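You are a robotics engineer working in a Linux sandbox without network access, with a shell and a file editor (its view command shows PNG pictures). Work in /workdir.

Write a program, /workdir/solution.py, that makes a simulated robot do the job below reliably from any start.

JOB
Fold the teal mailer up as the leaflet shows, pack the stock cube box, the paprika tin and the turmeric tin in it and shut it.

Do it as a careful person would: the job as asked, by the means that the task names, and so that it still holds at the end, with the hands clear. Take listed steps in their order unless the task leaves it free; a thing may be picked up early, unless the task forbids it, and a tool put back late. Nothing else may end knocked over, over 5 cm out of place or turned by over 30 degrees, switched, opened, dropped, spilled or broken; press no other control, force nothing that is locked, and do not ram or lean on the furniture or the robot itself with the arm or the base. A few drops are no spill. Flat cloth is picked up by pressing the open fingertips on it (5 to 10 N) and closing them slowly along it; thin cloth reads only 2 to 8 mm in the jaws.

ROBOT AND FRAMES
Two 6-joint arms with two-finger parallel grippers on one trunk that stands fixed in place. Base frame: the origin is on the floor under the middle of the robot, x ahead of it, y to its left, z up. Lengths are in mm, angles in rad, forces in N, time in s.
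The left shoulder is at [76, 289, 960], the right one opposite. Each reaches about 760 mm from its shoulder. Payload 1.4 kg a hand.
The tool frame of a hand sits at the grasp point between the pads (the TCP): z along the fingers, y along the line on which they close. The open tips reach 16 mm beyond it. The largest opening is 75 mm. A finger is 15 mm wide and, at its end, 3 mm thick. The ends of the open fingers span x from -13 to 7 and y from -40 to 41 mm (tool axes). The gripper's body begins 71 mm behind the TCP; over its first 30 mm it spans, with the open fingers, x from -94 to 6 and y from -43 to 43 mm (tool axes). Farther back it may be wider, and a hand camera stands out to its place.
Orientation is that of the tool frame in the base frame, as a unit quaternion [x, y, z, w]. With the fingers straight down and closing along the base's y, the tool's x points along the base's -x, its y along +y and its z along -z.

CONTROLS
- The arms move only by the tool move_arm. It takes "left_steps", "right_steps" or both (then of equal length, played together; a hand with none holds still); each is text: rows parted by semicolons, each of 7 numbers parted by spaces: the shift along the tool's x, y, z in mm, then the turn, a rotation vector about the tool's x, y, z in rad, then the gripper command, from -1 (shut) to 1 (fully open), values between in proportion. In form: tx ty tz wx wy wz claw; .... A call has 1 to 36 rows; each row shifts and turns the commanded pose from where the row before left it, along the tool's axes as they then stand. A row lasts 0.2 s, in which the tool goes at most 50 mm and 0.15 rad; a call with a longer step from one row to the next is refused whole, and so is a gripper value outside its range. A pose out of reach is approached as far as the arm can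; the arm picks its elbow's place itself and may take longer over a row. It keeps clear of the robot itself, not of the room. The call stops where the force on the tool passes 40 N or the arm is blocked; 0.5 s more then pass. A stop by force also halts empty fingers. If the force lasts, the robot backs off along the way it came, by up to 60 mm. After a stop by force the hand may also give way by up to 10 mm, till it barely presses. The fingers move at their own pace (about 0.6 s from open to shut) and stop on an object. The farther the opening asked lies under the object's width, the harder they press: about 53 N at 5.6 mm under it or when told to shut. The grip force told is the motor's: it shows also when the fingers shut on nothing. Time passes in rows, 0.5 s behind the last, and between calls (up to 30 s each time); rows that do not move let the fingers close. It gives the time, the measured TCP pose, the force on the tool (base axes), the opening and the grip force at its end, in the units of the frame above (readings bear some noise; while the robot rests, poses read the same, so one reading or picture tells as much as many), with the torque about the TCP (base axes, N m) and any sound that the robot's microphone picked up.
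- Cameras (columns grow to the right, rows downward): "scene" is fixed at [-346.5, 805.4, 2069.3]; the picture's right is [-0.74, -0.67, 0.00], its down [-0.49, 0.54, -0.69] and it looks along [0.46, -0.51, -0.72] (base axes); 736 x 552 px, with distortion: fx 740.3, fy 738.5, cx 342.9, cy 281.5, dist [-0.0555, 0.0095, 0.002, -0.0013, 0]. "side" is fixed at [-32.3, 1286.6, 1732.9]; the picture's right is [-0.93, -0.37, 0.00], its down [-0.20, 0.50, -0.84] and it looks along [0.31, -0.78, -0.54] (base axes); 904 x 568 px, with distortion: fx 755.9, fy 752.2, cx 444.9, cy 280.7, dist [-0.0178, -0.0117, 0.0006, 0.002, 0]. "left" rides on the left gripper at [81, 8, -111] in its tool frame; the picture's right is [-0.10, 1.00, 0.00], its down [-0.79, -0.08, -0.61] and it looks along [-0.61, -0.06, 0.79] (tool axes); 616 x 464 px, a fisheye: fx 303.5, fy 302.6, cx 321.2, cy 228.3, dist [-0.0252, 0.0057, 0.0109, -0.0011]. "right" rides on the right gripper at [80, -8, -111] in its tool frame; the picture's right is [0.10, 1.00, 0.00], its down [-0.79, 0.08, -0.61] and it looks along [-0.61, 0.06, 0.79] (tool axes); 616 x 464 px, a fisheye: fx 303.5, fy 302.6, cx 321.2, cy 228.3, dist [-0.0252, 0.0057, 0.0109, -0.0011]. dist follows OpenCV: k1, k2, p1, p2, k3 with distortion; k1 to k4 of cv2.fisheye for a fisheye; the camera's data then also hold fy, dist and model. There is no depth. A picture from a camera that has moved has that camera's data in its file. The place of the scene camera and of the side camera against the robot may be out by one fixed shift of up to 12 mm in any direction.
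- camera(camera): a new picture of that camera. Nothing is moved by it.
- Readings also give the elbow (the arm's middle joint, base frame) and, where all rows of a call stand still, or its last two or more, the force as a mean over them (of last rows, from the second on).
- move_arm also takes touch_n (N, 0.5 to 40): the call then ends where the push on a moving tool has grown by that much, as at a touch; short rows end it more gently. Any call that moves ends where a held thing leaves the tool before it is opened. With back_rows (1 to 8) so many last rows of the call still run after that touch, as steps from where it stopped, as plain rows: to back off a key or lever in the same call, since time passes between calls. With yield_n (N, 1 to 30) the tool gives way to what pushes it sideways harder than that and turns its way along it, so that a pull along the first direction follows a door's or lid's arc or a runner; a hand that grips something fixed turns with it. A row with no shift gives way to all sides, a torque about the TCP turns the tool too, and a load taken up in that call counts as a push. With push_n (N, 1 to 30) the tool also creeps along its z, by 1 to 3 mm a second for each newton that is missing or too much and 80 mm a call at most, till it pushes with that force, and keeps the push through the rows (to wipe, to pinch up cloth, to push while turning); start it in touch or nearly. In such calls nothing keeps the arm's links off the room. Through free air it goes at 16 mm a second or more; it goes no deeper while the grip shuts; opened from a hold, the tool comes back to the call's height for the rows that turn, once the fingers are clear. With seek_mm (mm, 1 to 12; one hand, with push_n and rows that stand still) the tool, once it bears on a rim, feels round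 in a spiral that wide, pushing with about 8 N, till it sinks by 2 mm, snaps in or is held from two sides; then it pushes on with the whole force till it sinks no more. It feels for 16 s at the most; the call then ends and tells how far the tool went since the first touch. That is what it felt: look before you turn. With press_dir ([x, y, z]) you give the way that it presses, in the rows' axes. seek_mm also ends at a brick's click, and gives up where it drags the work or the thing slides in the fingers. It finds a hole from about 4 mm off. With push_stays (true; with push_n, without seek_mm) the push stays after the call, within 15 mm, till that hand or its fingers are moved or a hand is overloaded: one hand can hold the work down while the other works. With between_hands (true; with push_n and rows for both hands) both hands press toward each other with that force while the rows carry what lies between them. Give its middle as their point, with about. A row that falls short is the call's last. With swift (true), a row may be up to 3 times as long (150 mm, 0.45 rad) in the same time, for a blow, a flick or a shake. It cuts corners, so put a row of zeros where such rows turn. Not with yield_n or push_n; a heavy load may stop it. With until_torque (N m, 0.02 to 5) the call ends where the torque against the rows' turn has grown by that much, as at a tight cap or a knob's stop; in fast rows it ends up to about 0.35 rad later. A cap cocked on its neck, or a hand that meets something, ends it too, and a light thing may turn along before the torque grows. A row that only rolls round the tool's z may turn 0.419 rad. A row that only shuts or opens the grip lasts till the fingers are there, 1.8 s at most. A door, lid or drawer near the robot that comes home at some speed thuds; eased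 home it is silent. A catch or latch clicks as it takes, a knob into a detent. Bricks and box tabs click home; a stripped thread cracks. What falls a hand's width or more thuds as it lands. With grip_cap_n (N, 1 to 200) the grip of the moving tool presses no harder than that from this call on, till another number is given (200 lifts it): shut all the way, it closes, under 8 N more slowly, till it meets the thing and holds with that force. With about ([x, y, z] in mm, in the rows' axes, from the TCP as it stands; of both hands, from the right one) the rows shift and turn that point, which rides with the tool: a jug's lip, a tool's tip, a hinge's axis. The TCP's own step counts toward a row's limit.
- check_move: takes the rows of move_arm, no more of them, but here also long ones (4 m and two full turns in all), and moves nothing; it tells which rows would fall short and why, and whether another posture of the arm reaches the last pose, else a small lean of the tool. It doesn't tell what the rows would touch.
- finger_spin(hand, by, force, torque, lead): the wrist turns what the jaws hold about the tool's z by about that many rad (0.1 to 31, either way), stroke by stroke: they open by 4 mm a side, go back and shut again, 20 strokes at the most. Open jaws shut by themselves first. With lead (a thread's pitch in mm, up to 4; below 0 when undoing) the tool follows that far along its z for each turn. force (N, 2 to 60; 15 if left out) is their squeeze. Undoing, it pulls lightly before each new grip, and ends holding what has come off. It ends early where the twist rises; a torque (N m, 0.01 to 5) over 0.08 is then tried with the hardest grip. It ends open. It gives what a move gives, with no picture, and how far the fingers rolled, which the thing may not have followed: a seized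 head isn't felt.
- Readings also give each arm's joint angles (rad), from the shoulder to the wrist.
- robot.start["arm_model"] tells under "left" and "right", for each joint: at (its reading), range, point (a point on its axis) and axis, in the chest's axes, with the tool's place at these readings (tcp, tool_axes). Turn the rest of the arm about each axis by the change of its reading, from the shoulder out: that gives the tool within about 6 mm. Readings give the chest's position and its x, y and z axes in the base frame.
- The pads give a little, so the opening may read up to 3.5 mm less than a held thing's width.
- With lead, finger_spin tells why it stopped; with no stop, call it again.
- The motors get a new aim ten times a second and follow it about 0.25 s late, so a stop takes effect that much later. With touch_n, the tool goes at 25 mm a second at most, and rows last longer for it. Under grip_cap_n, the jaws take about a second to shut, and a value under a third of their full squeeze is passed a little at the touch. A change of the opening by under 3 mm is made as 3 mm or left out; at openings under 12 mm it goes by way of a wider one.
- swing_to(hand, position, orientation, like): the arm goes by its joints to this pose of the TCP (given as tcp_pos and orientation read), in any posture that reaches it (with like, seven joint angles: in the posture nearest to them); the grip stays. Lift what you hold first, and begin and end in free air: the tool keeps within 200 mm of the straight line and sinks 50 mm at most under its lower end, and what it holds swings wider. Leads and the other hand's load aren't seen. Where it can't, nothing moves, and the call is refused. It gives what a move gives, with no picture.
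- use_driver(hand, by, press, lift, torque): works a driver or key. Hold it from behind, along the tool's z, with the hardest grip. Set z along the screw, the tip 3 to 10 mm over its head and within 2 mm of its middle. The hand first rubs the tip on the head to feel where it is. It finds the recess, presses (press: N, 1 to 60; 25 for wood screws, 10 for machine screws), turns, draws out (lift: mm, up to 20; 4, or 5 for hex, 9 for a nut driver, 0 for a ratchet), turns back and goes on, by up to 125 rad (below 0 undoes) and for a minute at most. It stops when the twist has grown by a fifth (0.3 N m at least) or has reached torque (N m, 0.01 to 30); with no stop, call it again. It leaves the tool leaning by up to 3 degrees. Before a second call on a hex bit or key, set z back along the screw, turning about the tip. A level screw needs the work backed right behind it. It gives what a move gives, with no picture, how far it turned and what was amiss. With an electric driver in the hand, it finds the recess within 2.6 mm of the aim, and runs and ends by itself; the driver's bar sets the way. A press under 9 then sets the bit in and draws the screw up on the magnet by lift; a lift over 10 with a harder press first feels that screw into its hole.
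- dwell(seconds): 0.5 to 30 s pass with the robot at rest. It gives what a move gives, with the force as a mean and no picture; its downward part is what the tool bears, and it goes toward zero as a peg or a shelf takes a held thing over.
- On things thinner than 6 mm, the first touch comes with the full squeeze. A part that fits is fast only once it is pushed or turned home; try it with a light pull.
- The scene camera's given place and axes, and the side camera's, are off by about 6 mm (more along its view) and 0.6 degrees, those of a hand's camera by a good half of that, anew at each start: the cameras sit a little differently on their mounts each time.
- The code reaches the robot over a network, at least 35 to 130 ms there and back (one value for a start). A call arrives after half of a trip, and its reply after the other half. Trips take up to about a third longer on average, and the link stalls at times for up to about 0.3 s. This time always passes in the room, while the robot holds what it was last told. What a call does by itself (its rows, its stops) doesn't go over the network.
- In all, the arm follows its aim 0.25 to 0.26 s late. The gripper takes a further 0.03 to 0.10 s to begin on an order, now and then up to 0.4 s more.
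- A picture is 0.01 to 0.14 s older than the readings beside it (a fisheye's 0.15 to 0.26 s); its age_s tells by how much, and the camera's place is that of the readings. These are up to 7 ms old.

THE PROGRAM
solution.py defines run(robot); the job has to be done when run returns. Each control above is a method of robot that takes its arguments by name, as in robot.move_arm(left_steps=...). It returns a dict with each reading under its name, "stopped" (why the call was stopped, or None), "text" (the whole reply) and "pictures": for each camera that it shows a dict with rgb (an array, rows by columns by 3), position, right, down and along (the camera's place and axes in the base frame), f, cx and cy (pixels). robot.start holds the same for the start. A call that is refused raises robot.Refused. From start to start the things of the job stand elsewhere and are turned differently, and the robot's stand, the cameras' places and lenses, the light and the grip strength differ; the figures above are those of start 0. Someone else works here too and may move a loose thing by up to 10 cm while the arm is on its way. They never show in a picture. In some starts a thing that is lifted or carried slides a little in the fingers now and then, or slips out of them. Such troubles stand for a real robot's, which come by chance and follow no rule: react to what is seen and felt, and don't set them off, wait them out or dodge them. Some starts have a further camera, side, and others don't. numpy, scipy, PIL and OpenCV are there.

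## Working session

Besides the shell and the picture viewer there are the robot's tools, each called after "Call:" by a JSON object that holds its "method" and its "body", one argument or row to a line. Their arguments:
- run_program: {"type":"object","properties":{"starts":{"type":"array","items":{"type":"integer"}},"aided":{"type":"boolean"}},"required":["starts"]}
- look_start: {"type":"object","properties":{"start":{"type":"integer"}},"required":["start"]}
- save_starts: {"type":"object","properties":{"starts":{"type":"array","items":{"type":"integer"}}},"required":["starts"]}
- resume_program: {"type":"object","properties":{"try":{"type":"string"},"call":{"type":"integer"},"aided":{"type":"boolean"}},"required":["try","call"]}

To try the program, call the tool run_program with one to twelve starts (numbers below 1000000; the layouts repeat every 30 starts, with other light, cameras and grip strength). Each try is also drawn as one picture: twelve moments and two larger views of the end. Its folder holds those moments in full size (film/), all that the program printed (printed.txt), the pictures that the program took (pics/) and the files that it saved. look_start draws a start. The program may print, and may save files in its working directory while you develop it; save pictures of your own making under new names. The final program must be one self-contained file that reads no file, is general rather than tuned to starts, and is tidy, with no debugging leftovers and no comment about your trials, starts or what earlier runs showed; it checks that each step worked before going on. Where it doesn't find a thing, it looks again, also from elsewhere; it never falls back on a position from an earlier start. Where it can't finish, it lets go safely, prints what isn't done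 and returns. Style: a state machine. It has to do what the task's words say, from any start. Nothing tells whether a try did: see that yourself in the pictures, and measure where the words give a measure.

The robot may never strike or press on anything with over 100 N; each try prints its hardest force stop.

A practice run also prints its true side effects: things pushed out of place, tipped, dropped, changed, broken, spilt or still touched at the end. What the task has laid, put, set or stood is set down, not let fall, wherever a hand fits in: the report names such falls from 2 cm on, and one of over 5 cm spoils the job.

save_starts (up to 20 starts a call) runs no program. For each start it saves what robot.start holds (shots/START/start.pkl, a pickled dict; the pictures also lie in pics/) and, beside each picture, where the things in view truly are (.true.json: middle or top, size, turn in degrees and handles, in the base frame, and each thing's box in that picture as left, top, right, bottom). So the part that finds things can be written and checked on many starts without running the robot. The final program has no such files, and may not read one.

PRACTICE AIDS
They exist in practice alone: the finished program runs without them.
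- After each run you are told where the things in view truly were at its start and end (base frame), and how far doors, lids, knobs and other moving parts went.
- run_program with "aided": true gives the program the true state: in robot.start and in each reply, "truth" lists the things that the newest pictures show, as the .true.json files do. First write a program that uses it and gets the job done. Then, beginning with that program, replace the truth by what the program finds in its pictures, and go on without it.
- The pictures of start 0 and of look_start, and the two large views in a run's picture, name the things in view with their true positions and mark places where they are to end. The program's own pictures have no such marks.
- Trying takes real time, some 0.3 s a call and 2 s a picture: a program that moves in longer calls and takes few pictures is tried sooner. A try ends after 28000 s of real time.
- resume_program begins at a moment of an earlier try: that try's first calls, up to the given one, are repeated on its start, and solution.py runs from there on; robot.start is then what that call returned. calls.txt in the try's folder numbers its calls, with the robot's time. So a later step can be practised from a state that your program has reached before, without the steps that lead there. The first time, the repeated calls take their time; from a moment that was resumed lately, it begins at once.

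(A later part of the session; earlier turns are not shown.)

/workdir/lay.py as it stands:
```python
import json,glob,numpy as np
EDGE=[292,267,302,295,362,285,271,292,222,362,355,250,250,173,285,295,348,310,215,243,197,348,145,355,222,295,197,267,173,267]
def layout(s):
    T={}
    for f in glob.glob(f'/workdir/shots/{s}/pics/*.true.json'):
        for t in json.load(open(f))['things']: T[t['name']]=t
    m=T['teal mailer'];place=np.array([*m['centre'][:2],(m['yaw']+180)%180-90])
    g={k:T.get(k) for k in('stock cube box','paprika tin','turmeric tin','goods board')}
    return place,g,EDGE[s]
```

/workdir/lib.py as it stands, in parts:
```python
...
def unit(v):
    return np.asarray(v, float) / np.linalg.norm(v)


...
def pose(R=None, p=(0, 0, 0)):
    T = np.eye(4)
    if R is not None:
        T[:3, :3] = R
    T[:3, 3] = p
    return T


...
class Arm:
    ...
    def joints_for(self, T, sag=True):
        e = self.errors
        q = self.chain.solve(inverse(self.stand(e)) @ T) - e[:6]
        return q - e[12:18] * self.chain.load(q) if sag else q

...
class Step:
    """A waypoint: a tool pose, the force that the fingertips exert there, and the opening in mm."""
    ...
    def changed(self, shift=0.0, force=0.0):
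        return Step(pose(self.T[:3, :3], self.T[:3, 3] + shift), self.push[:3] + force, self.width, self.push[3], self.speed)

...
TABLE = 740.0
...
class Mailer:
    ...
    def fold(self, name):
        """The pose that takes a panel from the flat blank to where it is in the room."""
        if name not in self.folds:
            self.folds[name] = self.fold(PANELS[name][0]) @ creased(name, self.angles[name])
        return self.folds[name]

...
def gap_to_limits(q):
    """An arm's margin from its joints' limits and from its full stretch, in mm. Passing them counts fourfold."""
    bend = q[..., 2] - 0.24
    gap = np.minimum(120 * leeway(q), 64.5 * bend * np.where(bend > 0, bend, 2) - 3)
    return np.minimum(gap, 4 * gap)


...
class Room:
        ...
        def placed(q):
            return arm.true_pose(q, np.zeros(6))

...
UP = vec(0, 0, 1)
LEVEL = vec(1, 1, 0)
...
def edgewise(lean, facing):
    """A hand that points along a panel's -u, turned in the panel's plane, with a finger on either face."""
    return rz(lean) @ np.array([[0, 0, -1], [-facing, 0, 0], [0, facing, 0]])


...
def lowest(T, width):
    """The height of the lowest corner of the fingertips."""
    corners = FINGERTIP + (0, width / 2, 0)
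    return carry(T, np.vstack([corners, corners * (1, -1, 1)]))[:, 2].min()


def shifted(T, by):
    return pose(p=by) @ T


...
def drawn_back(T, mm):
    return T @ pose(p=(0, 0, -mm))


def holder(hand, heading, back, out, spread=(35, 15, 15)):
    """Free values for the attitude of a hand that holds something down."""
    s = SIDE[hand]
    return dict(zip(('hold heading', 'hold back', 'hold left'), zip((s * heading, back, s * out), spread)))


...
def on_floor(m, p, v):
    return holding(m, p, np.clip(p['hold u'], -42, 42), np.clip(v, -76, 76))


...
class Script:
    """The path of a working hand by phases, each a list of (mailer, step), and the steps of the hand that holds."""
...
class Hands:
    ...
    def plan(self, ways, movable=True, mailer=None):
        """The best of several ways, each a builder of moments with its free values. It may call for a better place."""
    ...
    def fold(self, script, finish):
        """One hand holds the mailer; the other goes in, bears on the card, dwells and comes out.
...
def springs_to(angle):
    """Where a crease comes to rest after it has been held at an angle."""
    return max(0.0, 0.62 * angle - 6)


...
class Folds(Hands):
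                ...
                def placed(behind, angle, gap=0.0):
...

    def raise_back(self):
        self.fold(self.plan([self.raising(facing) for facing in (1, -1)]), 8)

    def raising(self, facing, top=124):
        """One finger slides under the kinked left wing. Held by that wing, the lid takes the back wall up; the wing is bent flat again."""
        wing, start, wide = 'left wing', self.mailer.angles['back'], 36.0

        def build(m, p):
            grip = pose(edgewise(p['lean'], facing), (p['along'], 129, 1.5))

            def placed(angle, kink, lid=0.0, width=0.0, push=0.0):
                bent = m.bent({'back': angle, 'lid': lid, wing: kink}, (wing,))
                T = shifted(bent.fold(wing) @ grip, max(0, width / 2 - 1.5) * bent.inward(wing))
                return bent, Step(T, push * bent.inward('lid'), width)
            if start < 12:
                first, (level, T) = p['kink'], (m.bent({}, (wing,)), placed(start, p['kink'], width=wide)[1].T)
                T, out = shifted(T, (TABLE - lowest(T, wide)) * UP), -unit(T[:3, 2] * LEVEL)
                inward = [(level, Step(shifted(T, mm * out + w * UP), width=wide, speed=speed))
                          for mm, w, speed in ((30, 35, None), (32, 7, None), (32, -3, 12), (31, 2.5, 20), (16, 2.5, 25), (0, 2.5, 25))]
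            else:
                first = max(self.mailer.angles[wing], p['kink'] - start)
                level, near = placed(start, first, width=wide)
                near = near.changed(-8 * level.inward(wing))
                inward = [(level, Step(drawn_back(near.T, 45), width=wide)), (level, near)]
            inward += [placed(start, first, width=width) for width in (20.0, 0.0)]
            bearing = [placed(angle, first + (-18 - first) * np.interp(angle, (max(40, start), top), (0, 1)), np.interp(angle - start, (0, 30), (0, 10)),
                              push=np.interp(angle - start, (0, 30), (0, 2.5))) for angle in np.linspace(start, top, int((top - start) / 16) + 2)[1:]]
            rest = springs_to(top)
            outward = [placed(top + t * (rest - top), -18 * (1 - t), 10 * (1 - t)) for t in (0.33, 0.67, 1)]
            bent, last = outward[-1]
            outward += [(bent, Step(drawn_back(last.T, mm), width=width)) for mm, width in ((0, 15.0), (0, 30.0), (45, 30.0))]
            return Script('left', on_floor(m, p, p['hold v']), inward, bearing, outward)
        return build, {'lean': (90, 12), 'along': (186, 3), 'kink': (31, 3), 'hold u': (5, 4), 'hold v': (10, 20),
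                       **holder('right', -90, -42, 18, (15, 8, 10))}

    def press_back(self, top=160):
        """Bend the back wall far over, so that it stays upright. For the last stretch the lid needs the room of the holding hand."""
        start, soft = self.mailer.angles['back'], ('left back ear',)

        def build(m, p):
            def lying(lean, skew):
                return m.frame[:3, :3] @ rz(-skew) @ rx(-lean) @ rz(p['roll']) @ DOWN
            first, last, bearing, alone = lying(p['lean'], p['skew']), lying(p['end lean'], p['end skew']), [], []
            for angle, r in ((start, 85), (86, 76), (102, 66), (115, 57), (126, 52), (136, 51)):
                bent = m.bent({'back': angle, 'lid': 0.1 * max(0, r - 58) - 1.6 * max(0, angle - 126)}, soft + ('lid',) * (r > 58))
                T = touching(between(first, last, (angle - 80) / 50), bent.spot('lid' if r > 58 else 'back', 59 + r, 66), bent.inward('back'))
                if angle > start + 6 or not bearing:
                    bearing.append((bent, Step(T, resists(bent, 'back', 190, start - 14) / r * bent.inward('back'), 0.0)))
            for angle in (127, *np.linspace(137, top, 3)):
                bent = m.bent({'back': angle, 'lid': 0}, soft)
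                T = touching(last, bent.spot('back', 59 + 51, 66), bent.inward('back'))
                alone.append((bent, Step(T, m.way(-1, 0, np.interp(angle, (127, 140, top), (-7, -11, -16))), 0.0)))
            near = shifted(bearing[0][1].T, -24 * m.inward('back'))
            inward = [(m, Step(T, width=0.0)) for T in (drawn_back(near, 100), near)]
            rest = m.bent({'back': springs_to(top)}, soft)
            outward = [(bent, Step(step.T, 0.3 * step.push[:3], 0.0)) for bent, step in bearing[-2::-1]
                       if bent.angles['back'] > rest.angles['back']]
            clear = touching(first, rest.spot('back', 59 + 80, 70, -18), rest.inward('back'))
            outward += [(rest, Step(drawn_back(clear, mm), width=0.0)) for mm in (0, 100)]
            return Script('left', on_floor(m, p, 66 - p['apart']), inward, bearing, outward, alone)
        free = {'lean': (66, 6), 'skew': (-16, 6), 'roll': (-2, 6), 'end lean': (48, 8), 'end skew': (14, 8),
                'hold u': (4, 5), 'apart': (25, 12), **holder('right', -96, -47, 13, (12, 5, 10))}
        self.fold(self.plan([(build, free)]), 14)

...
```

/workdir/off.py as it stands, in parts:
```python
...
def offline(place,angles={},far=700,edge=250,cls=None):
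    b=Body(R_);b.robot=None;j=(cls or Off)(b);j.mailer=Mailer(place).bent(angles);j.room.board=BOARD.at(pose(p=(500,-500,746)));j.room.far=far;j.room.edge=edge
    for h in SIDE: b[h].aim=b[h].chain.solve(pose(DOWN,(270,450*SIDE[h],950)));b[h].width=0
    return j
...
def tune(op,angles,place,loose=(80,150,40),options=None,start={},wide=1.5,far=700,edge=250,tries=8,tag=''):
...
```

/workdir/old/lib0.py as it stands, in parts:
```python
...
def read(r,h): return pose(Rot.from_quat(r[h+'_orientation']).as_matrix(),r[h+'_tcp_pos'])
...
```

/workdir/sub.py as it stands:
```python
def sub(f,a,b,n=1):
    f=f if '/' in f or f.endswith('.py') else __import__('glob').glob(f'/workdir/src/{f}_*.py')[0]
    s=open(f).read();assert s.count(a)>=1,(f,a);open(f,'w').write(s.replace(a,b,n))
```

```bash
cd /workdir && cat src/k_judge.py src/l_look.py
```

```text
# ---------------------------------------------------------------- seeing the mailer

NAMES = list(PANELS)
PARENTS = [NAMES.index(panel[0] or 'floor') for panel in PANELS.values()]
HINGES = np.array([panel[1] for panel in PANELS.values()])
LINEAGE = np.eye(len(NAMES), dtype=bool)
for child, parent in enumerate(PARENTS):
    LINEAGE[child] |= LINEAGE[parent]


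def panel_map():
    """Which panel covers each square millimetre of the flat blank, with a narrow margin round it."""
    image = np.zeros((512, 512), np.uint8)
    for k, (_, _, outline) in enumerate(PANELS.values()):
        cv2.fillPoly(image, [np.int32(np.round(outline[:, ::-1] + (256, 160)))], k + 1)
    return np.where(image > 0, image, cv2.dilate(image, None)).astype(int) - 1


PANEL_MAP = panel_map()


def panel_at(u, v):
    return PANEL_MAP[np.clip(u + 160.5, 0, 511).astype(int), np.clip(v + 256.5, 0, 511).astype(int)]


def panel_edges(spacing=6.0):
    """Points round all panels: their panel, place and direction, and the crease that they lie on (0 on a cut edge)."""
    found = []
    for k, (_, _, outline) in enumerate(PANELS.values()):
        for a, b in zip(outline, np.roll(outline, -1, 0)):
            count, along = round(np.linalg.norm(b - a) / spacing), unit(b - a)
            for point in a + (np.arange(count)[:, None] + 0.5) / max(count, 1) * (b - a):
                beyond = panel_at(*(point + 2.2 * vec(-along[1], along[0])))
                crease = k if beyond == PARENTS[k] != k else beyond if beyond > 0 and PARENTS[beyond] == k else 0
                found.append((k, (*point, 1.5), (*along, 0), crease))
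    return [np.array(column) for column in zip(*found)]


EDGE_PANEL, EDGE_POINT, EDGE_ALONG, EDGE_CREASE = panel_edges()
SCANNED = {'front': (-5, 125), 'back': (-5, 125), 'lid': (-40, 95), 'flap': (-20, 125), 'ear': (-60, 125),
           'outer': (-5, 100), 'top': (-5, 100), 'inner': (-5, 110), 'wing': (-30, 130)}


def state_of(mailer):
    """The mailer as one row of numbers: x, y, yaw, and then the angles of all panels but the floor."""
    return np.r_[mailer.place, [mailer.angles[name] for name in NAMES[1:]]]


def mailer_of(state):
    return Mailer(state[:3], dict(zip(NAMES, (0.0, *state[3:]))))


def panel_poses(states):
    """For a stack of states the poses that take each panel from the flat blank to the room."""
    turns = np.tile(np.eye(4), (len(states), len(NAMES), 1, 1))
    turns[..., :3, :3] = Rotation.from_rotvec(np.radians(states[:, 2:, None] * np.where(
        np.arange(len(NAMES))[:, None], (0, -1, 0), (0, 0, 1))).reshape(-1, 3)).as_matrix().reshape(turns[..., :3, :3].shape)
    poses = HINGES @ turns @ np.linalg.inv(HINGES)
    poses[:, 0, :3, 3] = np.c_[states[:, :2], np.full(len(states), TABLE)]
    for k in range(1, len(NAMES)):
        poses[:, k] = poses[:, PARENTS[k]] @ poses[:, k]
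    return poses


class Sighting:
    """The edges of the mailer's panels as one camera would see them, for a stack of states."""

    def __init__(self, view, camera, states, poses, chosen=slice(None)):
        self.view, self.panel = view, EDGE_PANEL[chosen]
        back = np.linalg.inv(poses)
        eye = back[..., :3, :3] @ camera[:3, 3] + back[..., :3, 3]
        R, ray = poses[:, self.panel, :3], eye[:, self.panel] - EDGE_POINT[chosen]
        face, crease = np.sign(ray[..., 2]), EDGE_CREASE[chosen]
        self.points = np.einsum('hnij,nj->hni', R[..., :3], EDGE_POINT[chosen]) + R[..., 3] + 1.5 * face[..., None] * R[..., 2]
        self.pixels = view.project(self.points, camera)
        tangent = view.project(self.points + np.einsum('hnij,nj->hni', R[..., :3], EDGE_ALONG[chosen]), camera) - self.pixels
        length = np.linalg.norm(tangent, axis=-1) + 1e-9
        self.normals = tangent[..., ::-1] * (1, -1) * (face / length)[..., None]
        local = carry(back, self.points[:, None]) - (0, 0, 1.5)
        depth = local[..., 2] / (local[..., 2] - eye[..., None, 2] + 1.5)
        behind = (depth > 0) & (depth < 1) & (np.abs(local[..., 2]) > 0.6)
        behind &= panel_at(*(local[..., k] + depth * (eye[..., None, k] - local[..., k]) for k in (0, 1))) == np.arange(len(NAMES))[:, None]
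        sharp = (crease == 0) | (states[:, 2 + crease] * face < -35)
        slant = np.abs(ray[..., 2]) / np.linalg.norm(ray, axis=-1)
        self.weights = np.minimum(length, 0.8) * np.clip(10 * slant - 0.7, 0, 1) * (sharp & ~behind.any(1))

    def evidence(self, offsets, gap):
        """At offsets along the outward normals: how much like the border of a teal face the picture is, whether it is teal inside, and whether it is in plain view."""
        spots = np.float32(self.pixels[..., None, :] + np.r_[offsets - gap, offsets + gap][:, None] * self.normals[..., None, :])
        values = np.concatenate([cv2.remap(self.view.features, part, None, cv2.INTER_LINEAR) for part in spots.reshape(len(spots), -1, 2 * len(offsets), 2)])
        inside, outside = np.split(np.moveaxis(values.reshape(*spots.shape[:-1], 3), -1, 0), 2, -1)
        strength = np.hypot(np.maximum(0, inside[0] - outside[0]), inside[1] - outside[1])
        return strength, np.clip(10 * inside[0] - 2, 0, 1), np.minimum(inside[2], outside[2]) > 0.5

    def support(self):
        strength, teal, plain = self.evidence(np.arange(-1.5, 1.6, 0.75), 1.5)
        best = (teal * strength).max(-1) / 0.13
        return self.weights * plain.all(-1) * (best ** 2 / (1 + best ** 2) - 0.4 - 0.6 * (1 - teal.max(-1)))

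    def offsets(self, reach):
        """How far outward the nearest clear edge lies from each point, and how sure it is."""
        steps = np.linspace(-reach, reach, 8 + int(3 * reach) | 1)
        strength, teal, plain = (part[0] for part in self.evidence(steps, 1.25))
        strength = strength * (0.25 + 0.75 * teal)
        peak = (strength > np.roll(strength, 1, 1)) & (strength >= np.roll(strength, -1, 1)) & (np.abs(steps) < reach) & plain
        sure = peak * teal * strength ** 2 / (0.15 ** 2 + strength ** 2) * np.exp(-(steps / reach) ** 2)
        return steps[sure.argmax(1)], sure.max(1) * self.weights[0]


class Fit:
    """The mailer's state fitted to some pictures, beginning with an expected one. Each picture's camera may be a little off."""

    def __init__(self, views, expected, fixed=()):
        self.views, self.expected, self.state = views, state_of(expected), state_of(expected)
        self.free = [k for k, name in enumerate(NAMES) if k and name not in fixed]
        self.slips = np.zeros((len(views), 6))

    @property
    def middle(self):
        return vec(*self.state[:2], TABLE)

    def sightings(self, states, chosen=slice(None)):
        poses, middle = panel_poses(states), pose(p=self.middle)
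        return [Sighting(view, middle @ inverse(nudge(slip)) @ inverse(middle) @ view.pose, states, poses, chosen)
                for view, slip in zip(self.views, self.slips)]

    def share(self):
        """The evidence for the state as a share of the most that there could be."""
        seen = self.sightings(self.state[None])
        most = sum(0.6 * (each.weights * each.evidence(np.zeros(1), 3)[2][..., 0]).sum() for each in seen)
        return sum(each.support().sum() for each in seen) / (most + 1)

    def slide(self, spread):
        """Search for the place at which most of the mailer falls on teal."""
        rng, points = np.random.default_rng(0), mailer_of(np.r_[0, 0, 0, self.state[3:]]).cloud[::7]
        for scale in (1, 1, 0.4, 0.15):
            places = self.state[:3] + scale * spread * np.r_[[(0, 0, 0)], rng.normal(size=(250, 3))]
            spots = carry(np.array([pose(rz(yaw), (x, y, 0)) for x, y, yaw in places]), points)
            score = -0.004 * np.linalg.norm((places - self.expected[:3]) / spread, axis=1)
            for view in self.views:
                teal, _, plain = cv2.remap(view.features, np.float32(view.project(spots)), None, cv2.INTER_LINEAR).transpose(2, 0, 1)
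                score += np.where(plain > 0.5, np.clip(10 * teal - 2, 0, 1), 0.7).mean(1) / len(self.views)
            self.state[:3] = places[score.argmax()]

    def scan(self, k):
        """Try all angles of one crease. Gives by how much it has changed."""
        name, before = NAMES[k], self.state[2 + k]
        angles = np.r_[before, np.arange(*SCANNED[name.split()[-1]], 2 if name in ('back', 'lid') else 3)]
        states = np.tile(self.state, (len(angles), 1))
        states[:, 2 + k] = angles
        score = sum(each.support().sum(1) for each in self.sightings(states, np.flatnonzero(LINEAGE[EDGE_PANEL, k])))
        self.state[2 + k] = angles[np.argmax(score - np.log1p(((angles - self.expected[2 + k]) / 6) ** 2))]
        return abs(self.state[2 + k] - before)

    def polish(self, reaches):
        """Draw the model's edges on to the nearest ones in the pictures."""
        size = len(self.state)
        loose = np.r_[100, 100, 30, np.where(np.isin(np.arange(1, len(NAMES)), self.free), 8, 0.01),
                      np.concatenate([(1.5, 1.5, 1, 0.006, 0.006, 0.004) if view.fisheye else (2, 2, 2, 0.015, 0.015, 0.006) for view in self.views])]
        start = np.r_[self.state, np.zeros(self.slips.size)]
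        for reach in reaches:
            hinges, rows, sides = panel_poses(self.state[None])[0] @ HINGES, [], []
            axes = np.radians(np.r_[[UP], -hinges[1:, :3, 1]])
            for k, seen in enumerate(self.sightings(self.state[None])):
                offset, sure = seen.offsets(reach)
                used = sure > 0.02
                points, normals = seen.points[0, used], seen.normals[0, used]
                slope = ((seen.view.project(points + np.eye(3)[:, None]) - seen.view.project(points)) * normals).sum(-1).T
                J = np.zeros((len(points), len(loose)))
                J[:, :2] = slope[:, :2]
                J[:, 2:size] = (np.cross(axes, points[:, None] - hinges[:, :3, 3]) * slope[:, None]).sum(-1) * LINEAGE[seen.panel[used]]
                J[:, size + 6 * k:size + 6 * k + 6] = np.c_[slope, np.cross(points - self.middle, slope)]
                rows.append(J)
                sides.append((offset[used], sure[used]))
            J, (offset, sure), step = np.vstack(rows), np.hstack(sides), np.zeros(len(loose))
            now = np.r_[self.state, self.slips.ravel()]
            for scale in (reach, reach / 2, reach / 3, reach / 3):
                weighed = J.T * sure / (1 + ((offset - J @ step) / scale) ** 2) / (0.5 * reach) ** 2
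                step = np.linalg.solve(weighed @ J + np.diag(loose ** -2.0), weighed @ offset + (start - now) / loose ** 2)
            self.state, self.slips = (now + step)[:size], (now + step)[size:].reshape(-1, 6)

    def settle(self):
        self.polish((10, 6, 4))
        for _ in range(3):
            changes = [self.scan(k) for k in self.free]
            self.polish((4, 3))
            if max(changes, default=0) < 8:
                break


# ---------------------------------------------------------------- looking

def lookout(hand, target, heading, elevation, distance):
    """The step in which a hand's camera has a target in plain view above the fingertips."""
    camera = target - distance * rz(heading) @ vec(cosd(elevation), 0, -sind(elevation))
    return Step(pose(leaning(heading, 76 - elevation), camera) @ pose(p=-MOUNTS[hand][:3, 3]), width=75.0)


def share_in_view(camera, place):
    """How much of the flat blank's outline a hand's camera would see above the fingers."""
    x, y, z = carry(inverse(camera) @ frame_of(place), outline_points()[0]).T
    return np.mean((np.abs(np.arctan2(x, z)) < 0.9) & (np.abs(np.arctan2(y, z) + 0.2) < 0.55))


class Looker(Packer):
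    """Finds the mailer and the goods, and keeps track of them."""

    def __init__(self, body):
        super().__init__(body)
        self.fixed = {name: None for name in ('scene', 'side') if name in body.robot.start['pictures']}
        self.last_seen = self.surveyed = None
        self.latched = set()

    def view(self, camera):
        view = self.body.look(camera)
        if self.fixed.get(camera) is not None:
            view.pose = self.fixed[camera]
        for hand, arm in self.body.arms.items():
            centres = carry(arm.stand(arm.errors), balls(arm.chain, (arm.q + arm.errors[:6])[None], np.array([arm.width]))[0])
            if hand != camera:
                view.hide(centres, RADII + 6)
            else:
                finger = np.vstack([FINGERTIP, FINGER_SKIN]) + (0, arm.width / 2, 0)
                for part in (finger, finger * (1, -1, 1), PALM * (1, 1.7, 1)):
                    view.hide_solid(carry(arm.now, part))
        if camera in self.fixed:
            view.hide_solid(block((0, TRUNK_FRONT), (-400, 400), (TRUNK_HIGH - 40, TRUNK_HIGH)))
        if self.taken_at is not None:
            view.hide(self.body['right'].now[None, :3, 3], [48])
        return view

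    def park(self):
        for hand in SIDE if self.mailer else ():
            if self.body[hand].now[2, 3] < TABLE + 68:
                self.rest(hand)
        self.go({hand: [Step(pose(DOWN, (270, 400 * s, 950)), width=75.0)] for hand, s in SIDE.items()}, speed=200, by_joints=True)

    def locate_blank(self):
        """The blank's rough place from the fixed cameras, or else from the hands' cameras."""
        views = [self.view(name) for name in self.fixed]
        place, share = find_blank(views)
        for hand, s in SIDE.items():
            if share < 0.8:
                self.go({hand: lookout(hand, vec(460, 100 * s, TABLE), -35 * s, 55, 450)}, speed=200, by_joints=True)
                views.append(self.view(hand))
                self.park()
                place, share = find_blank(views)
        if share < 0.8:
            raise Trouble('the flat mailer is nowhere to be seen')
        return place, views

    def study_blank(self, hand, place):
        """Pictures of the blank from many attitudes of a hand, each with the camera's pose over the blank. They also show the camera's mount."""
        arm, s, rng, middle = self.body[hand], SIDE[hand], np.random.default_rng(1), vec(*place[:2], TABLE)
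        near = middle + (arm.chain.shoulder - middle) * LEVEL * max(0, 1 - 560 / np.linalg.norm((middle - arm.chain.shoulder) * LEVEL))
        poses = [lookout(hand, middle + 60 * UP, heading * s, 55, 400).T for heading in (-60, -35)]
        poses += [pose(leaning(rng.uniform(-70, 70) + 10 - 20 * s, rng.uniform(-15, 40)) @ rx(rng.uniform(-25, 25)),
                       near + rng.uniform((-60, -120, 70), (90, 120, 130))) for _ in range(400)]
        poses = [T for T in poses if share_in_view(T @ arm.mount, place) > 0.4]
        poses = [T for T in poses if leeway(arm.joints_for(T)) > 0.12][:10]
        shots, mounts = [], []
        while poses:
            T = poses.pop(np.argmin([np.abs(arm.joints_for(T) - arm.q).max() for T in poses]))
            self.go({hand: [T, T]}, speed=200, spin=0.7, by_joints=True)
            view = self.view(hand)
            seen = find_blank([view], place[2] + np.arange(-9, 10, 3))[0]
            camera, weight, count = camera_over_blank(view, inverse(frame_of(seen)) @ view.pose)
            shots += [(view, camera, weight)] * (count > 60)
            mounts.append(find_mount(view, MOUNTS[hand]))
        mounts = [mount for mount in mounts if mount is not None]
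        if len(shots) < 6 or not mounts:
            raise Trouble(f'the {hand} camera sees too little of the mailer')
        arm.mount = MOUNTS[hand] @ nudge(np.median(mounts, 0))
        self.park()
        return shots

    def survey(self):
        """The flat blank is the ruler by which both arms and all cameras are set right."""
        self.park()
        place, _ = self.locate_blank()
        shots = self.study_blank('left', place) + self.study_blank('right', place)
        after, views = self.locate_blank()
        if np.linalg.norm(after - place) > 9:
            raise Moved('the mailer has moved')
        place, misfit = calibrate(self.body, shots, place)
        self.note(f'calibrated {place} {np.round(misfit).astype(int)}')
        for view in views[:len(self.fixed)]:
            camera, _, count = camera_over_blank(view, inverse(frame_of(find_blank([view], [place[2]])[0])) @ view.pose)
            if count > 120:
                self.fixed[view.name] = frame_of(place) @ camera
        self.mailer = self.last_seen = self.surveyed = Mailer(place)
        if self.room.board is None:
            self.room.edge, self.room.far = self.mailer.cloud[:, 0].min() + 10, max(self.mailer.cloud[:, 0].max() + 10, 650)
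            self.search_goods(GOODS)
            self.room.board = BOARD.at(pose(self.goods[BOX].T[:3, :3], self.goods['paprika tin'].T[:3, 3] - 16 * UP))

    def support(self, spot):
        """The height of what lies under a point of the map."""
        point = vec(*spot, TABLE + 6)
        return TABLE + (3 if self.mailer.holds(point) else 12 if not self.room.board or self.room.board.gap(point) < 0 else 0)

    def trusted(self):
        return [self.view(name) for name, camera in self.fixed.items() if camera is not None]

    def track_good(self, name, views):
        """Find a thing where it was, or else anywhere in reach. Tells whether it was seen."""
        share, T = fit_good(views, name, self.goods[name].T[:3, 3]) if name in self.goods else (0, None)
        if share < 0.5:
            reach = np.linalg.norm(MAP - self.body['right'].chain.shoulder[:2], axis=2) < 760
            T = find_good(views, name, reach & (MAP[..., 0] > self.room.edge - 60), self.support)
        if T is not None:
            self.goods[name] = GOODS[name].at(T)
        return T is not None

    def search_goods(self, names):
        """Look for things with the right hand's camera from one place after another till all are found."""
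        names, shoulder = list(names), self.body['right'].chain.shoulder
        targets = [self.goods[name].T[:3, 3] for name in names if name in self.goods][:1]
        for target in targets + [vec(x, y, TABLE) for x, y in ((480, -200), (420, 40), (420, -380), (600, -60))]:
            if names:
                step = lookout('right', target, heading_of(target - shoulder), 58, 360)
                try:
                    self.make_room('right', [step])
                    self.travel('right', step.T, step.width)
                except Blocked:
                    continue
                views = [self.view('right')] + self.trusted()
                names = [name for name in names if not self.track_good(name, views)]
        if names:
            raise Trouble(f'the {names[0]} is nowhere to be seen')

    def sight_good(self, name):
        if not self.track_good(name, [self.view('right')]):
            raise Moved(f'the {name} is not under the hand')
        return self.goods[name].T

    def inspect(self):
        """Look at the mailer with both hands from its front corners, and at the goods."""
        m, self.room.in_hand = self.mailer, None
        target = m.spot('floor', 25, 0, 25 + 55 * sind(m.angles['back']) * cosd(m.angles['lid']))

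        def build(p):
            return [(m, {hand: lookout(hand, target, 0.5 * m.place[2] - s * p[hand], p['elevation'], p['distance']) for hand, s in SIDE.items()})]
        free = {'left': (48, 10), 'right': (48, 10), 'elevation': (54, 4), 'distance': (400, 30)}
        self.arrive(build(self.room.best(build, free)[2])[0][1])
        views = [self.view(hand) for hand in SIDE] + self.trusted()
        self.perceive(views)
        return [name for name in GOODS if not self.track_good(name, views)]

    def judge(self, views):
        """The state of the mailer that the pictures bear out best. The search begins with what is expected, and widens."""
        expected, near, far = self.mailer, vec(15, 15, 6), vec(60, 60, 15)
        known = {name: expected.angles[name] for hand in self.latched for name in NAMES if re.match(f'{hand} (top|inner|.*ear)', name)}
        before = expected.bent({**self.last_seen.angles, **known})
        starts = [(expected, near), (before, near), (expected, far), (before, far)]
        starts += [(before.bent({name: angle}), near * 2) for name, angle in product(('back', 'lid'), (75, 50, 25, 0, 90))]
        found = []
        for start, spread in starts:
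            fit = Fit(views, start, known)
            fit.slide(spread)
            fit.settle()
            found.append((fit.share(), mailer_of(fit.state)))
            if found[-1][0] > 0.64:
                break
        share, mailer = max(found, key=lambda end: end[0])
        self.note(f'judged {share:.2f} after {len(found)}')
        if share < 0.4:
            raise Trouble('the mailer is not to be made out')
        return mailer

    def perceive(self, views):
        """Take in the mailer as it is seen. What lies in it has moved with it."""
        self.mailer = self.judge(views)
        motion = self.mailer.frame @ inverse(self.last_seen.frame)
        self.goods.update({name: thing.at(motion @ thing.T) for name, thing in self.goods.items() if self.last_seen.holds(thing.T[:3, 3])})
        self.latched = {hand for hand in self.latched if self.mailer.angles[f'{hand} outer'] > 70}
        self.last_seen = self.mailer

    def confirm(self):
        """Make sure that the mailer still lies where the hands have come for it."""
        self.compare([self.view(hand) for hand in SIDE] + self.trusted()[:1])

    def compare(self, views):
        fit = Fit(views, self.mailer, NAMES)
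        fit.polish((10, 6, 4, 3))
        self.note(f'confirmed {fit.share():.2f} {(fit.state - fit.expected)[:3]}')
        if fit.share() < 0.25 or np.linalg.norm((fit.state - fit.expected)[:3] * (1, 1, 1.5)) > 6:
            raise Moved('the mailer has moved')
```

```bash
cd /workdir && cat sub.py && python - <<'E'
exec(open('sub.py').read())
sub('h',"""    def raising(self, facing, top=124):
        \"\"\"One finger slides under the kinked left wing. Held by that wing, the lid takes the back wall up; the wing is bent flat again.\"\"\"""",
"""    def raising(self, facing, top=100):
        \"\"\"One finger slides under the kinked left wing. Held by that wing, the lid takes the back wall up.\"\"\"""")
sub('h',"""first + (-18 - first) * np.interp(angle, (max(40, start), top), (0, 1))""","first")
sub('h',"""placed(top + t * (rest - top), -18 * (1 - t), 10 * (1 - t))""","placed(top + t * (rest - top), first, 10 * (1 - t))")
E
cat src/[a-y]_*.py > lib.py
cat > /tmp/t1.py <<'E'
exec(open('/workdir/off.py').read())
import sys
for top in map(int,sys.argv[1:]):
  op=lambda j:j.plan([j.raising(f,top) for f in (1,-1)])
  for pl in ((420,60,0),(420,210,0)):
    j=tune(op,{'left wing':18},pl,loose=(0,0,0),wide=1,tries=2,tag=f'top{top} {pl}')
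E
(python /tmp/t1.py 70 100 > /tmp/o1.txt &  python /tmp/t1.py 85 115 > /tmp/o2.txt; wait); cat /tmp/o1.txt /tmp/o2.txt
```

```text
def sub(f,a,b,n=1):
    f=f if '/' in f or f.endswith('.py') else __import__('glob').glob(f'/workdir/src/{f}_*.py')[0]
    s=open(f).read();assert s.count(a)>=1,(f,a);open(f,'w').write(s.replace(a,b,n))
top70 (420, 60, 0) way0 cost 166988.4 m-175.6 3s lean=88 along=127 kink=10 hold u=5 hold v=16 hold heading=89 hold back=-41 hold left=-16 x=420 y=60 yaw=0 | l:joint=-176@5 l:table=-44@9 l:card=-23@12 berth=5@0
top70 (420, 60, 0) way1 cost 3098.5 m-92.3 1s lean=98 along=167 kink=38 hold u=5 hold v=12 hold heading=90 hold back=-42 hold left=-18 x=420 y=60 yaw=0 | l:joint=-92@12 l:table=-0@12 l:card=0@12 berth=5@0
top70 (420, 210, 0) way0 cost 174716.0 m-182.5 2s lean=93 along=129 kink=25 hold u=5 hold v=33 hold heading=81 hold back=-43 hold left=-23 x=420 y=210 yaw=0 | l:joint=-183@5 l:table=-31@11 l:card=-24@12 berth=5@0
top70 (420, 210, 0) way1 cost 21904.8 m-146.8 3s lean=98 along=148 kink=61 hold u=5 hold v=22 hold heading=83 hold back=-43 hold left=-24 x=420 y=210 yaw=0 | l:joint=-147@12 l:table=-12@12 l:card=-11@12 berth=5@0
top100 (420, 60, 0) way0 cost 20727609.0 m-515.9 0s lean=90 along=195 kink=30 hold u=5 hold v=10 hold heading=90 hold back=-42 hold left=-18 x=420 y=60 yaw=-0 | l:joint=-516@15 l:trunk=2@14 l:table=3@14 l:card=3@14 berth=5@0
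top100 (420, 60, 0) way1 cost 840548.8 m-276.7 2s lean=86 along=122 kink=20 hold u=5 hold v=23 hold heading=88 hold back=-43 hold left=-18 x=420 y=60 yaw=0 | l:joint=-277@2 l:trunk=-22@0 l:table=-54@14 l:card=-5@16 berth=5@0
top100 (420, 210, 0) way0 cost 8678933.9 m-746.6 0s lean=90 along=186 kink=31 hold u=5 hold v=10 hold heading=90 hold back=-42 hold left=-18 x=420 y=210 yaw=0 | l:joint=-747@14 l:trunk=-50@14 l:table=-5@14 l:card=-1@14 berth=5@0
top100 (420, 210, 0) way1 cost 9877454.3 m-684.5 1s lean=89 along=136 kink=31 hold u=3 hold v=1 hold heading=88 hold back=-42 hold left=-16 x=420 y=210 yaw=0 | l:joint=-685@14 l:trunk=-60@0 l:table=-58@14 l:card=-17@15 berth=5@0
top85 (420, 60, 0) way0 cost 20096516.6 m-511.6 0s lean=90 along=195 kink=31 hold u=5 hold v=10 hold heading=90 hold back=-42 hold left=-18 x=420 y=60 yaw=-0 | l:joint=-512@13 l:table=7@2 berth=5@0
top85 (420, 60, 0) way1 cost 149568.3 m-184.1 2s lean=89 along=135 kink=32 hold u=5 hold v=11 hold heading=89 hold back=-42 hold left=-18 x=420 y=60 yaw=0 | l:joint=-184@13 l:table=-36@13 l:card=-17@13 berth=5@0
top85 (420, 210, 0) way0 cost 594487.9 m-332.6 2s lean=88 along=146 kink=31 hold u=5 hold v=11 hold heading=89 hold back=-42 hold left=-18 x=420 y=210 yaw=-0 | l:joint=-333@13 l:table=-15@13 l:card=-14@13 berth=5@0
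top85 (420, 210, 0) way1 cost 426814.7 m-349.0 3s lean=90 along=126 kink=62 hold u=5 hold v=-5 hold heading=85 hold back=-46 hold left=-27 x=420 y=210 yaw=0 | l:joint=-349@13 l:trunk=8@0 l:table=-52@13 l:card=-13@14 berth=5@0
top115 (420, 60, 0) way0 cost 20615896.1 m-545.4 0s lean=90 along=171 kink=28 hold u=2 hold v=-0 hold heading=85 hold back=-44 hold left=-15 x=420 y=60 yaw=-0 | l:joint=-545@15 l:trunk=-1@14 l:table=-43@15 l:card=-22@15 r:card=-0@15 berth=5@0
top115 (420, 60, 0) way1 cost 1012826.0 m-404.6 3s lean=83 along=98 kink=23 hold u=5 hold v=12 hold heading=92 hold back=-45 hold left=-17 x=420 y=60 yaw=0 | l:joint=-405@15 l:trunk=-17@0 l:table=-87@15 l:card=-8@15 r:card=5@15 berth=5@0
top115 (420, 210, 0) way0 cost 18458302.5 m-768.6 0s lean=90 along=187 kink=31 hold u=5 hold v=10 hold heading=90 hold back=-42 hold left=-18 x=420 y=210 yaw=-0 | l:joint=-769@16 l:trunk=-51@14 l:table=-32@15 l:card=-16@15 r:card=1@15 berth=5@0
top115 (420, 210, 0) way1 cost 24203302.6 m-674.6 0s lean=89 along=171 kink=30 hold u=2 hold v=0 hold heading=85 hold back=-44 hold left=-15 x=420 y=210 yaw=0 | l:joint=-675@13 l:trunk=-61@2 l:table=-48@15 l:card=-17@14 r:card=5@15 berth=5@0
```

```bash
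cd /workdir && cat > /tmp/t2.py <<'E'
exec(open('/workdir/off.py').read())
np.set_printoptions(linewidth=200,suppress=True)
for pl in ((420,60,0),(420,210,0),(350,60,0),(420,60,30),(420,60,-30)):
  j=offline(pl,{'left wing':18});m=j.mailer;print(pl)
  for B in (0,15,30,45,60,75,90):
    row=[]
    for f in (1,-1):
      ok=[]
      for lean in range(20,161,10):
        bent=m.bent({'back':B,'left wing':31});T=bent.fold('left wing')@pose(edgewise(lean,f),(186,129,1.5))
        q=j.body['left'].joints_for(T,False);g=gap_to_limits(q)
        if g>3: ok.append(lean)
      row.append(ok)
    print('  B',B,row)
E
python /tmp/t2.py
```

```text
(420, 60, 0)
  B 0 [[], [110, 120, 130, 140, 150, 160]]
  B 15 [[], [100, 110, 120, 130, 140]]
  B 30 [[], [90, 100, 110, 120, 130]]
  B 45 [[], [70, 80, 90, 100, 110]]
  B 60 [[], [50, 60, 70, 80, 90, 100]]
  B 75 [[], [20, 30, 40, 50, 60, 70, 80, 90]]
  B 90 [[], [20, 30, 40, 50, 60, 70, 80]]
(420, 210, 0)
  B 0 [[], [120, 130, 140, 150, 160]]
  B 15 [[], [110, 120, 130, 140, 150]]
  B 30 [[], [100, 110, 120, 130]]
  B 45 [[70], [80, 90, 100, 110, 120]]
  B 60 [[40, 50, 60, 70, 80], [60, 70, 80, 90, 100]]
  B 75 [[20, 30, 40, 50, 60, 70, 80], [20, 30, 40, 50, 60, 70, 80, 90]]
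  B 90 [[20, 30, 40, 50, 60, 70, 80], [20, 30, 40, 50, 60, 70, 80]]
(350, 60, 0)
  B 0 [[], [90, 100, 110, 120, 130, 140, 150]]
  B 15 [[], [80, 90, 100, 110, 120, 130]]
  B 30 [[], [70, 80, 90, 100, 110, 120]]
  B 45 [[], [50, 60, 70, 80, 90, 100, 110]]
  B 60 [[], [30, 40, 50, 60, 70, 80, 90, 100]]
  B 75 [[], [20, 30, 40, 50, 60, 70, 80, 90]]
  B 90 [[], [20, 30, 40, 50, 60, 70, 80]]
(420, 60, 30)
  B 0 [[130], [70, 80, 90, 100, 110, 120, 130, 140]]
  B 15 [[], [60, 70, 80, 90, 100, 110, 120]]
  B 30 [[], [50, 60, 70, 80, 90, 100, 110]]
  B 45 [[], [30, 40, 50, 60, 70, 80, 90, 100]]
  B 60 [[], [20, 30, 40, 50, 60, 70, 80, 90]]
  B 75 [[], [20, 30, 40, 50, 60, 70, 80]]
  B 90 [[], [20, 30, 40, 50, 60, 70]]
(420, 60, -30)
  B 0 [[], [140, 150, 160]]
  B 15 [[], [130, 140, 150, 160]]
  B 30 [[], [120, 130, 140]]
  B 45 [[], [110, 120]]
  B 60 [[80, 90], [100, 110]]
  B 75 [[40, 50, 60, 70, 80, 90], [60, 70, 80, 90]]
  B 90 [[20, 30, 40, 50, 60, 70, 80], [20, 30, 40, 50, 60, 70, 80]]
```

```bash
cd /workdir && python - <<'E'
exec(open('sub.py').read())
s=open('src/h_folds.py').read()
a=s.index("    def raise_back(self):");b=s.index("    def press_back(self")
new='''    def raise_back(self):
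        self.fold(self.plan([self.raising()]), 8)

    def raising(self, top=120):
        """One finger slides under the kinked left wing. Held lightly by that wing, the lid takes the back wall up."""
        wing, start, wide = 'left wing', self.mailer.angles['back'], 36.0

        def build(m, p):
            kink = p['kink'] if start < 12 else max(self.mailer.angles[wing], p['kink'] - start)

            def placed(angle, lid=0.0, width=0.0, push=0.0):
                bent = m.bent({'back': angle, 'lid': lid, wing: kink}, (wing,))
                lean = np.interp(angle, (p['pivot'], top), (p['lean'], p['end lean']))
                T = bent.fold(wing) @ pose(edgewise(lean, -1), (p['along'], 129, max(1.5, width / 2)))
                return bent, Step(T, push * bent.inward('lid'), width)
            level, near = m.bent({}, (wing,)), placed(start, width=wide)[1]
            if start < 12:
                T, out = shifted(near.T, (TABLE - lowest(near.T, wide)) * UP), -unit(near.T[:3, 2] * LEVEL)
                inward = [(level, Step(shifted(T, mm * out + w * UP), width=wide, speed=speed))
                          for mm, w, speed in ((30, 35, None), (32, 7, None), (32, -3, 12), (31, 2.5, 20), (16, 2.5, 25), (0, 2.5, 25))]
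            else:
                near = near.changed(-8 * level.inward(wing))
                inward = [(level, Step(drawn_back(near.T, 45), width=wide)), (level, near)]
            inward += [placed(start, width=width) for width in (20.0, 0.0)]
            bearing = [placed(angle, np.interp(angle - start, (0, 30), (0, 10)), push=np.interp(angle - start, (0, 30), (0, 2.5)))
                       for angle in np.linspace(start, top, int((top - start) / 16) + 2)[1:]]
            outward = [placed(top + t * (springs_to(top) - top), 10 * (1 - t)) for t in (0.33, 0.67, 1)]
            bent, last = outward[-1]
            outward += [(bent, Step(drawn_back(last.T, mm), width=width)) for mm, width in ((0, 15.0), (0, 30.0), (45, 30.0))]
            return Script('left', on_floor(m, p, p['hold v']), inward, bearing, outward)
        return build, {'lean': (110, 12), 'end lean': (40, 15), 'pivot': (30, 12), 'along': (186, 3), 'kink': (31, 3),
                       'hold u': (5, 4), 'hold v': (10, 20), **holder('right', -90, -42, 18, (15, 8, 10))}

'''
open('src/h_folds.py','w').write(s[:a]+new+s[b:])
E
cat src/[a-y]_*.py > lib.py
cat > /tmp/t1.py <<'E'
exec(open('/workdir/off.py').read())
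import sys
for top in map(int,sys.argv[1:]):
  op=lambda j:j.plan([j.raising(top)])
  for pl in ((420,60,0),(420,210,0),(420,60,20),(370,60,0)):
    j=tune(op,{'left wing':18},pl,loose=(0,0,0),wide=1,tries=2,tag=f'top{top} {pl}')
  j=tune(op,{'left wing':18},(420,60,0),wide=1,tries=2,tag=f'top{top} free')
E
(python /tmp/t1.py 100 > /tmp/o1.txt &  python /tmp/t1.py 120 > /tmp/o2.txt; wait); cat /tmp/o1.txt /tmp/o2.txt
```

```text
top100 (420, 60, 0) way0 cost 1.9 m6.5 1s lean=108 end lean=40 pivot=30 along=186 kink=32 hold u=5 hold v=12 hold heading=89 hold back=-42 hold left=-18 x=420 y=60 yaw=-0 | l:table=7@2 berth=5@0
top100 (420, 210, 0) way0 cost 2.2 m6.0 2s lean=115 end lean=40 pivot=30 along=186 kink=32 hold u=5 hold v=12 hold heading=90 hold back=-42 hold left=-18 x=420 y=210 yaw=-0 | l:table=6@2 l:card=8@9 berth=5@0
top100 (420, 60, 20) way0 cost 6.9 m6.5 1s lean=108 end lean=40 pivot=30 along=186 kink=32 hold u=5 hold v=12 hold heading=89 hold back=-42 hold left=-18 x=420 y=60 yaw=20 | l:table=7@2 berth=1@0
top100 (370, 60, 0) way0 cost 0.3 m5.9 0s lean=110 end lean=40 pivot=30 along=186 kink=31 hold u=5 hold v=10 hold heading=90 hold back=-42 hold left=-18 x=370 y=60 yaw=0 | l:table=6@2
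top100 free way0 cost 0.2 m6.3 0s lean=109 end lean=40 pivot=30 along=186 kink=31 hold u=5 hold v=11 hold heading=89 hold back=-42 hold left=-18 x=410 y=60 yaw=-1 | l:table=6@2
top120 (420, 60, 0) way0 cost 2.7 m5.6 1s lean=108 end lean=43 pivot=30 along=186 kink=32 hold u=3 hold v=4 hold heading=100 hold back=-48 hold left=-19 x=420 y=60 yaw=0 | l:table=7@2 r:card=6@15 berth=5@0
top120 (420, 210, 0) way0 cost 2.7 m5.9 3s lean=115 end lean=40 pivot=27 along=186 kink=32 hold u=4 hold v=2 hold heading=97 hold back=-48 hold left=-21 x=420 y=210 yaw=-0 | l:joint=9@7 l:table=6@2 l:card=9@9 r:card=6@15 berth=5@0
top120 (420, 60, 20) way0 cost 16.3 m-11.3 2s lean=112 end lean=41 pivot=33 along=185 kink=31 hold u=6 hold v=24 hold heading=85 hold back=-39 hold left=-16 x=420 y=60 yaw=20 | l:joint=7@15 l:table=6@2 l:card=8@9 r:card=-11@15 arms=8@15 berth=1@0
top120 (370, 60, 0) way0 cost 4.6 m-2.9 3s lean=107 end lean=32 pivot=30 along=186 kink=30 hold u=2 hold v=-4 hold heading=83 hold back=-47 hold left=-22 x=370 y=60 yaw=-0 | l:joint=1@15 l:table=6@2 l:card=4@15 r:card=-3@15
top120 free way0 cost 0.8 m6.0 1s lean=110 end lean=44 pivot=30 along=186 kink=31 hold u=4 hold v=12 hold heading=91 hold back=-48 hold left=-23 x=392 y=75 yaw=-10 | l:table=6@2 r:card=7@15
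```

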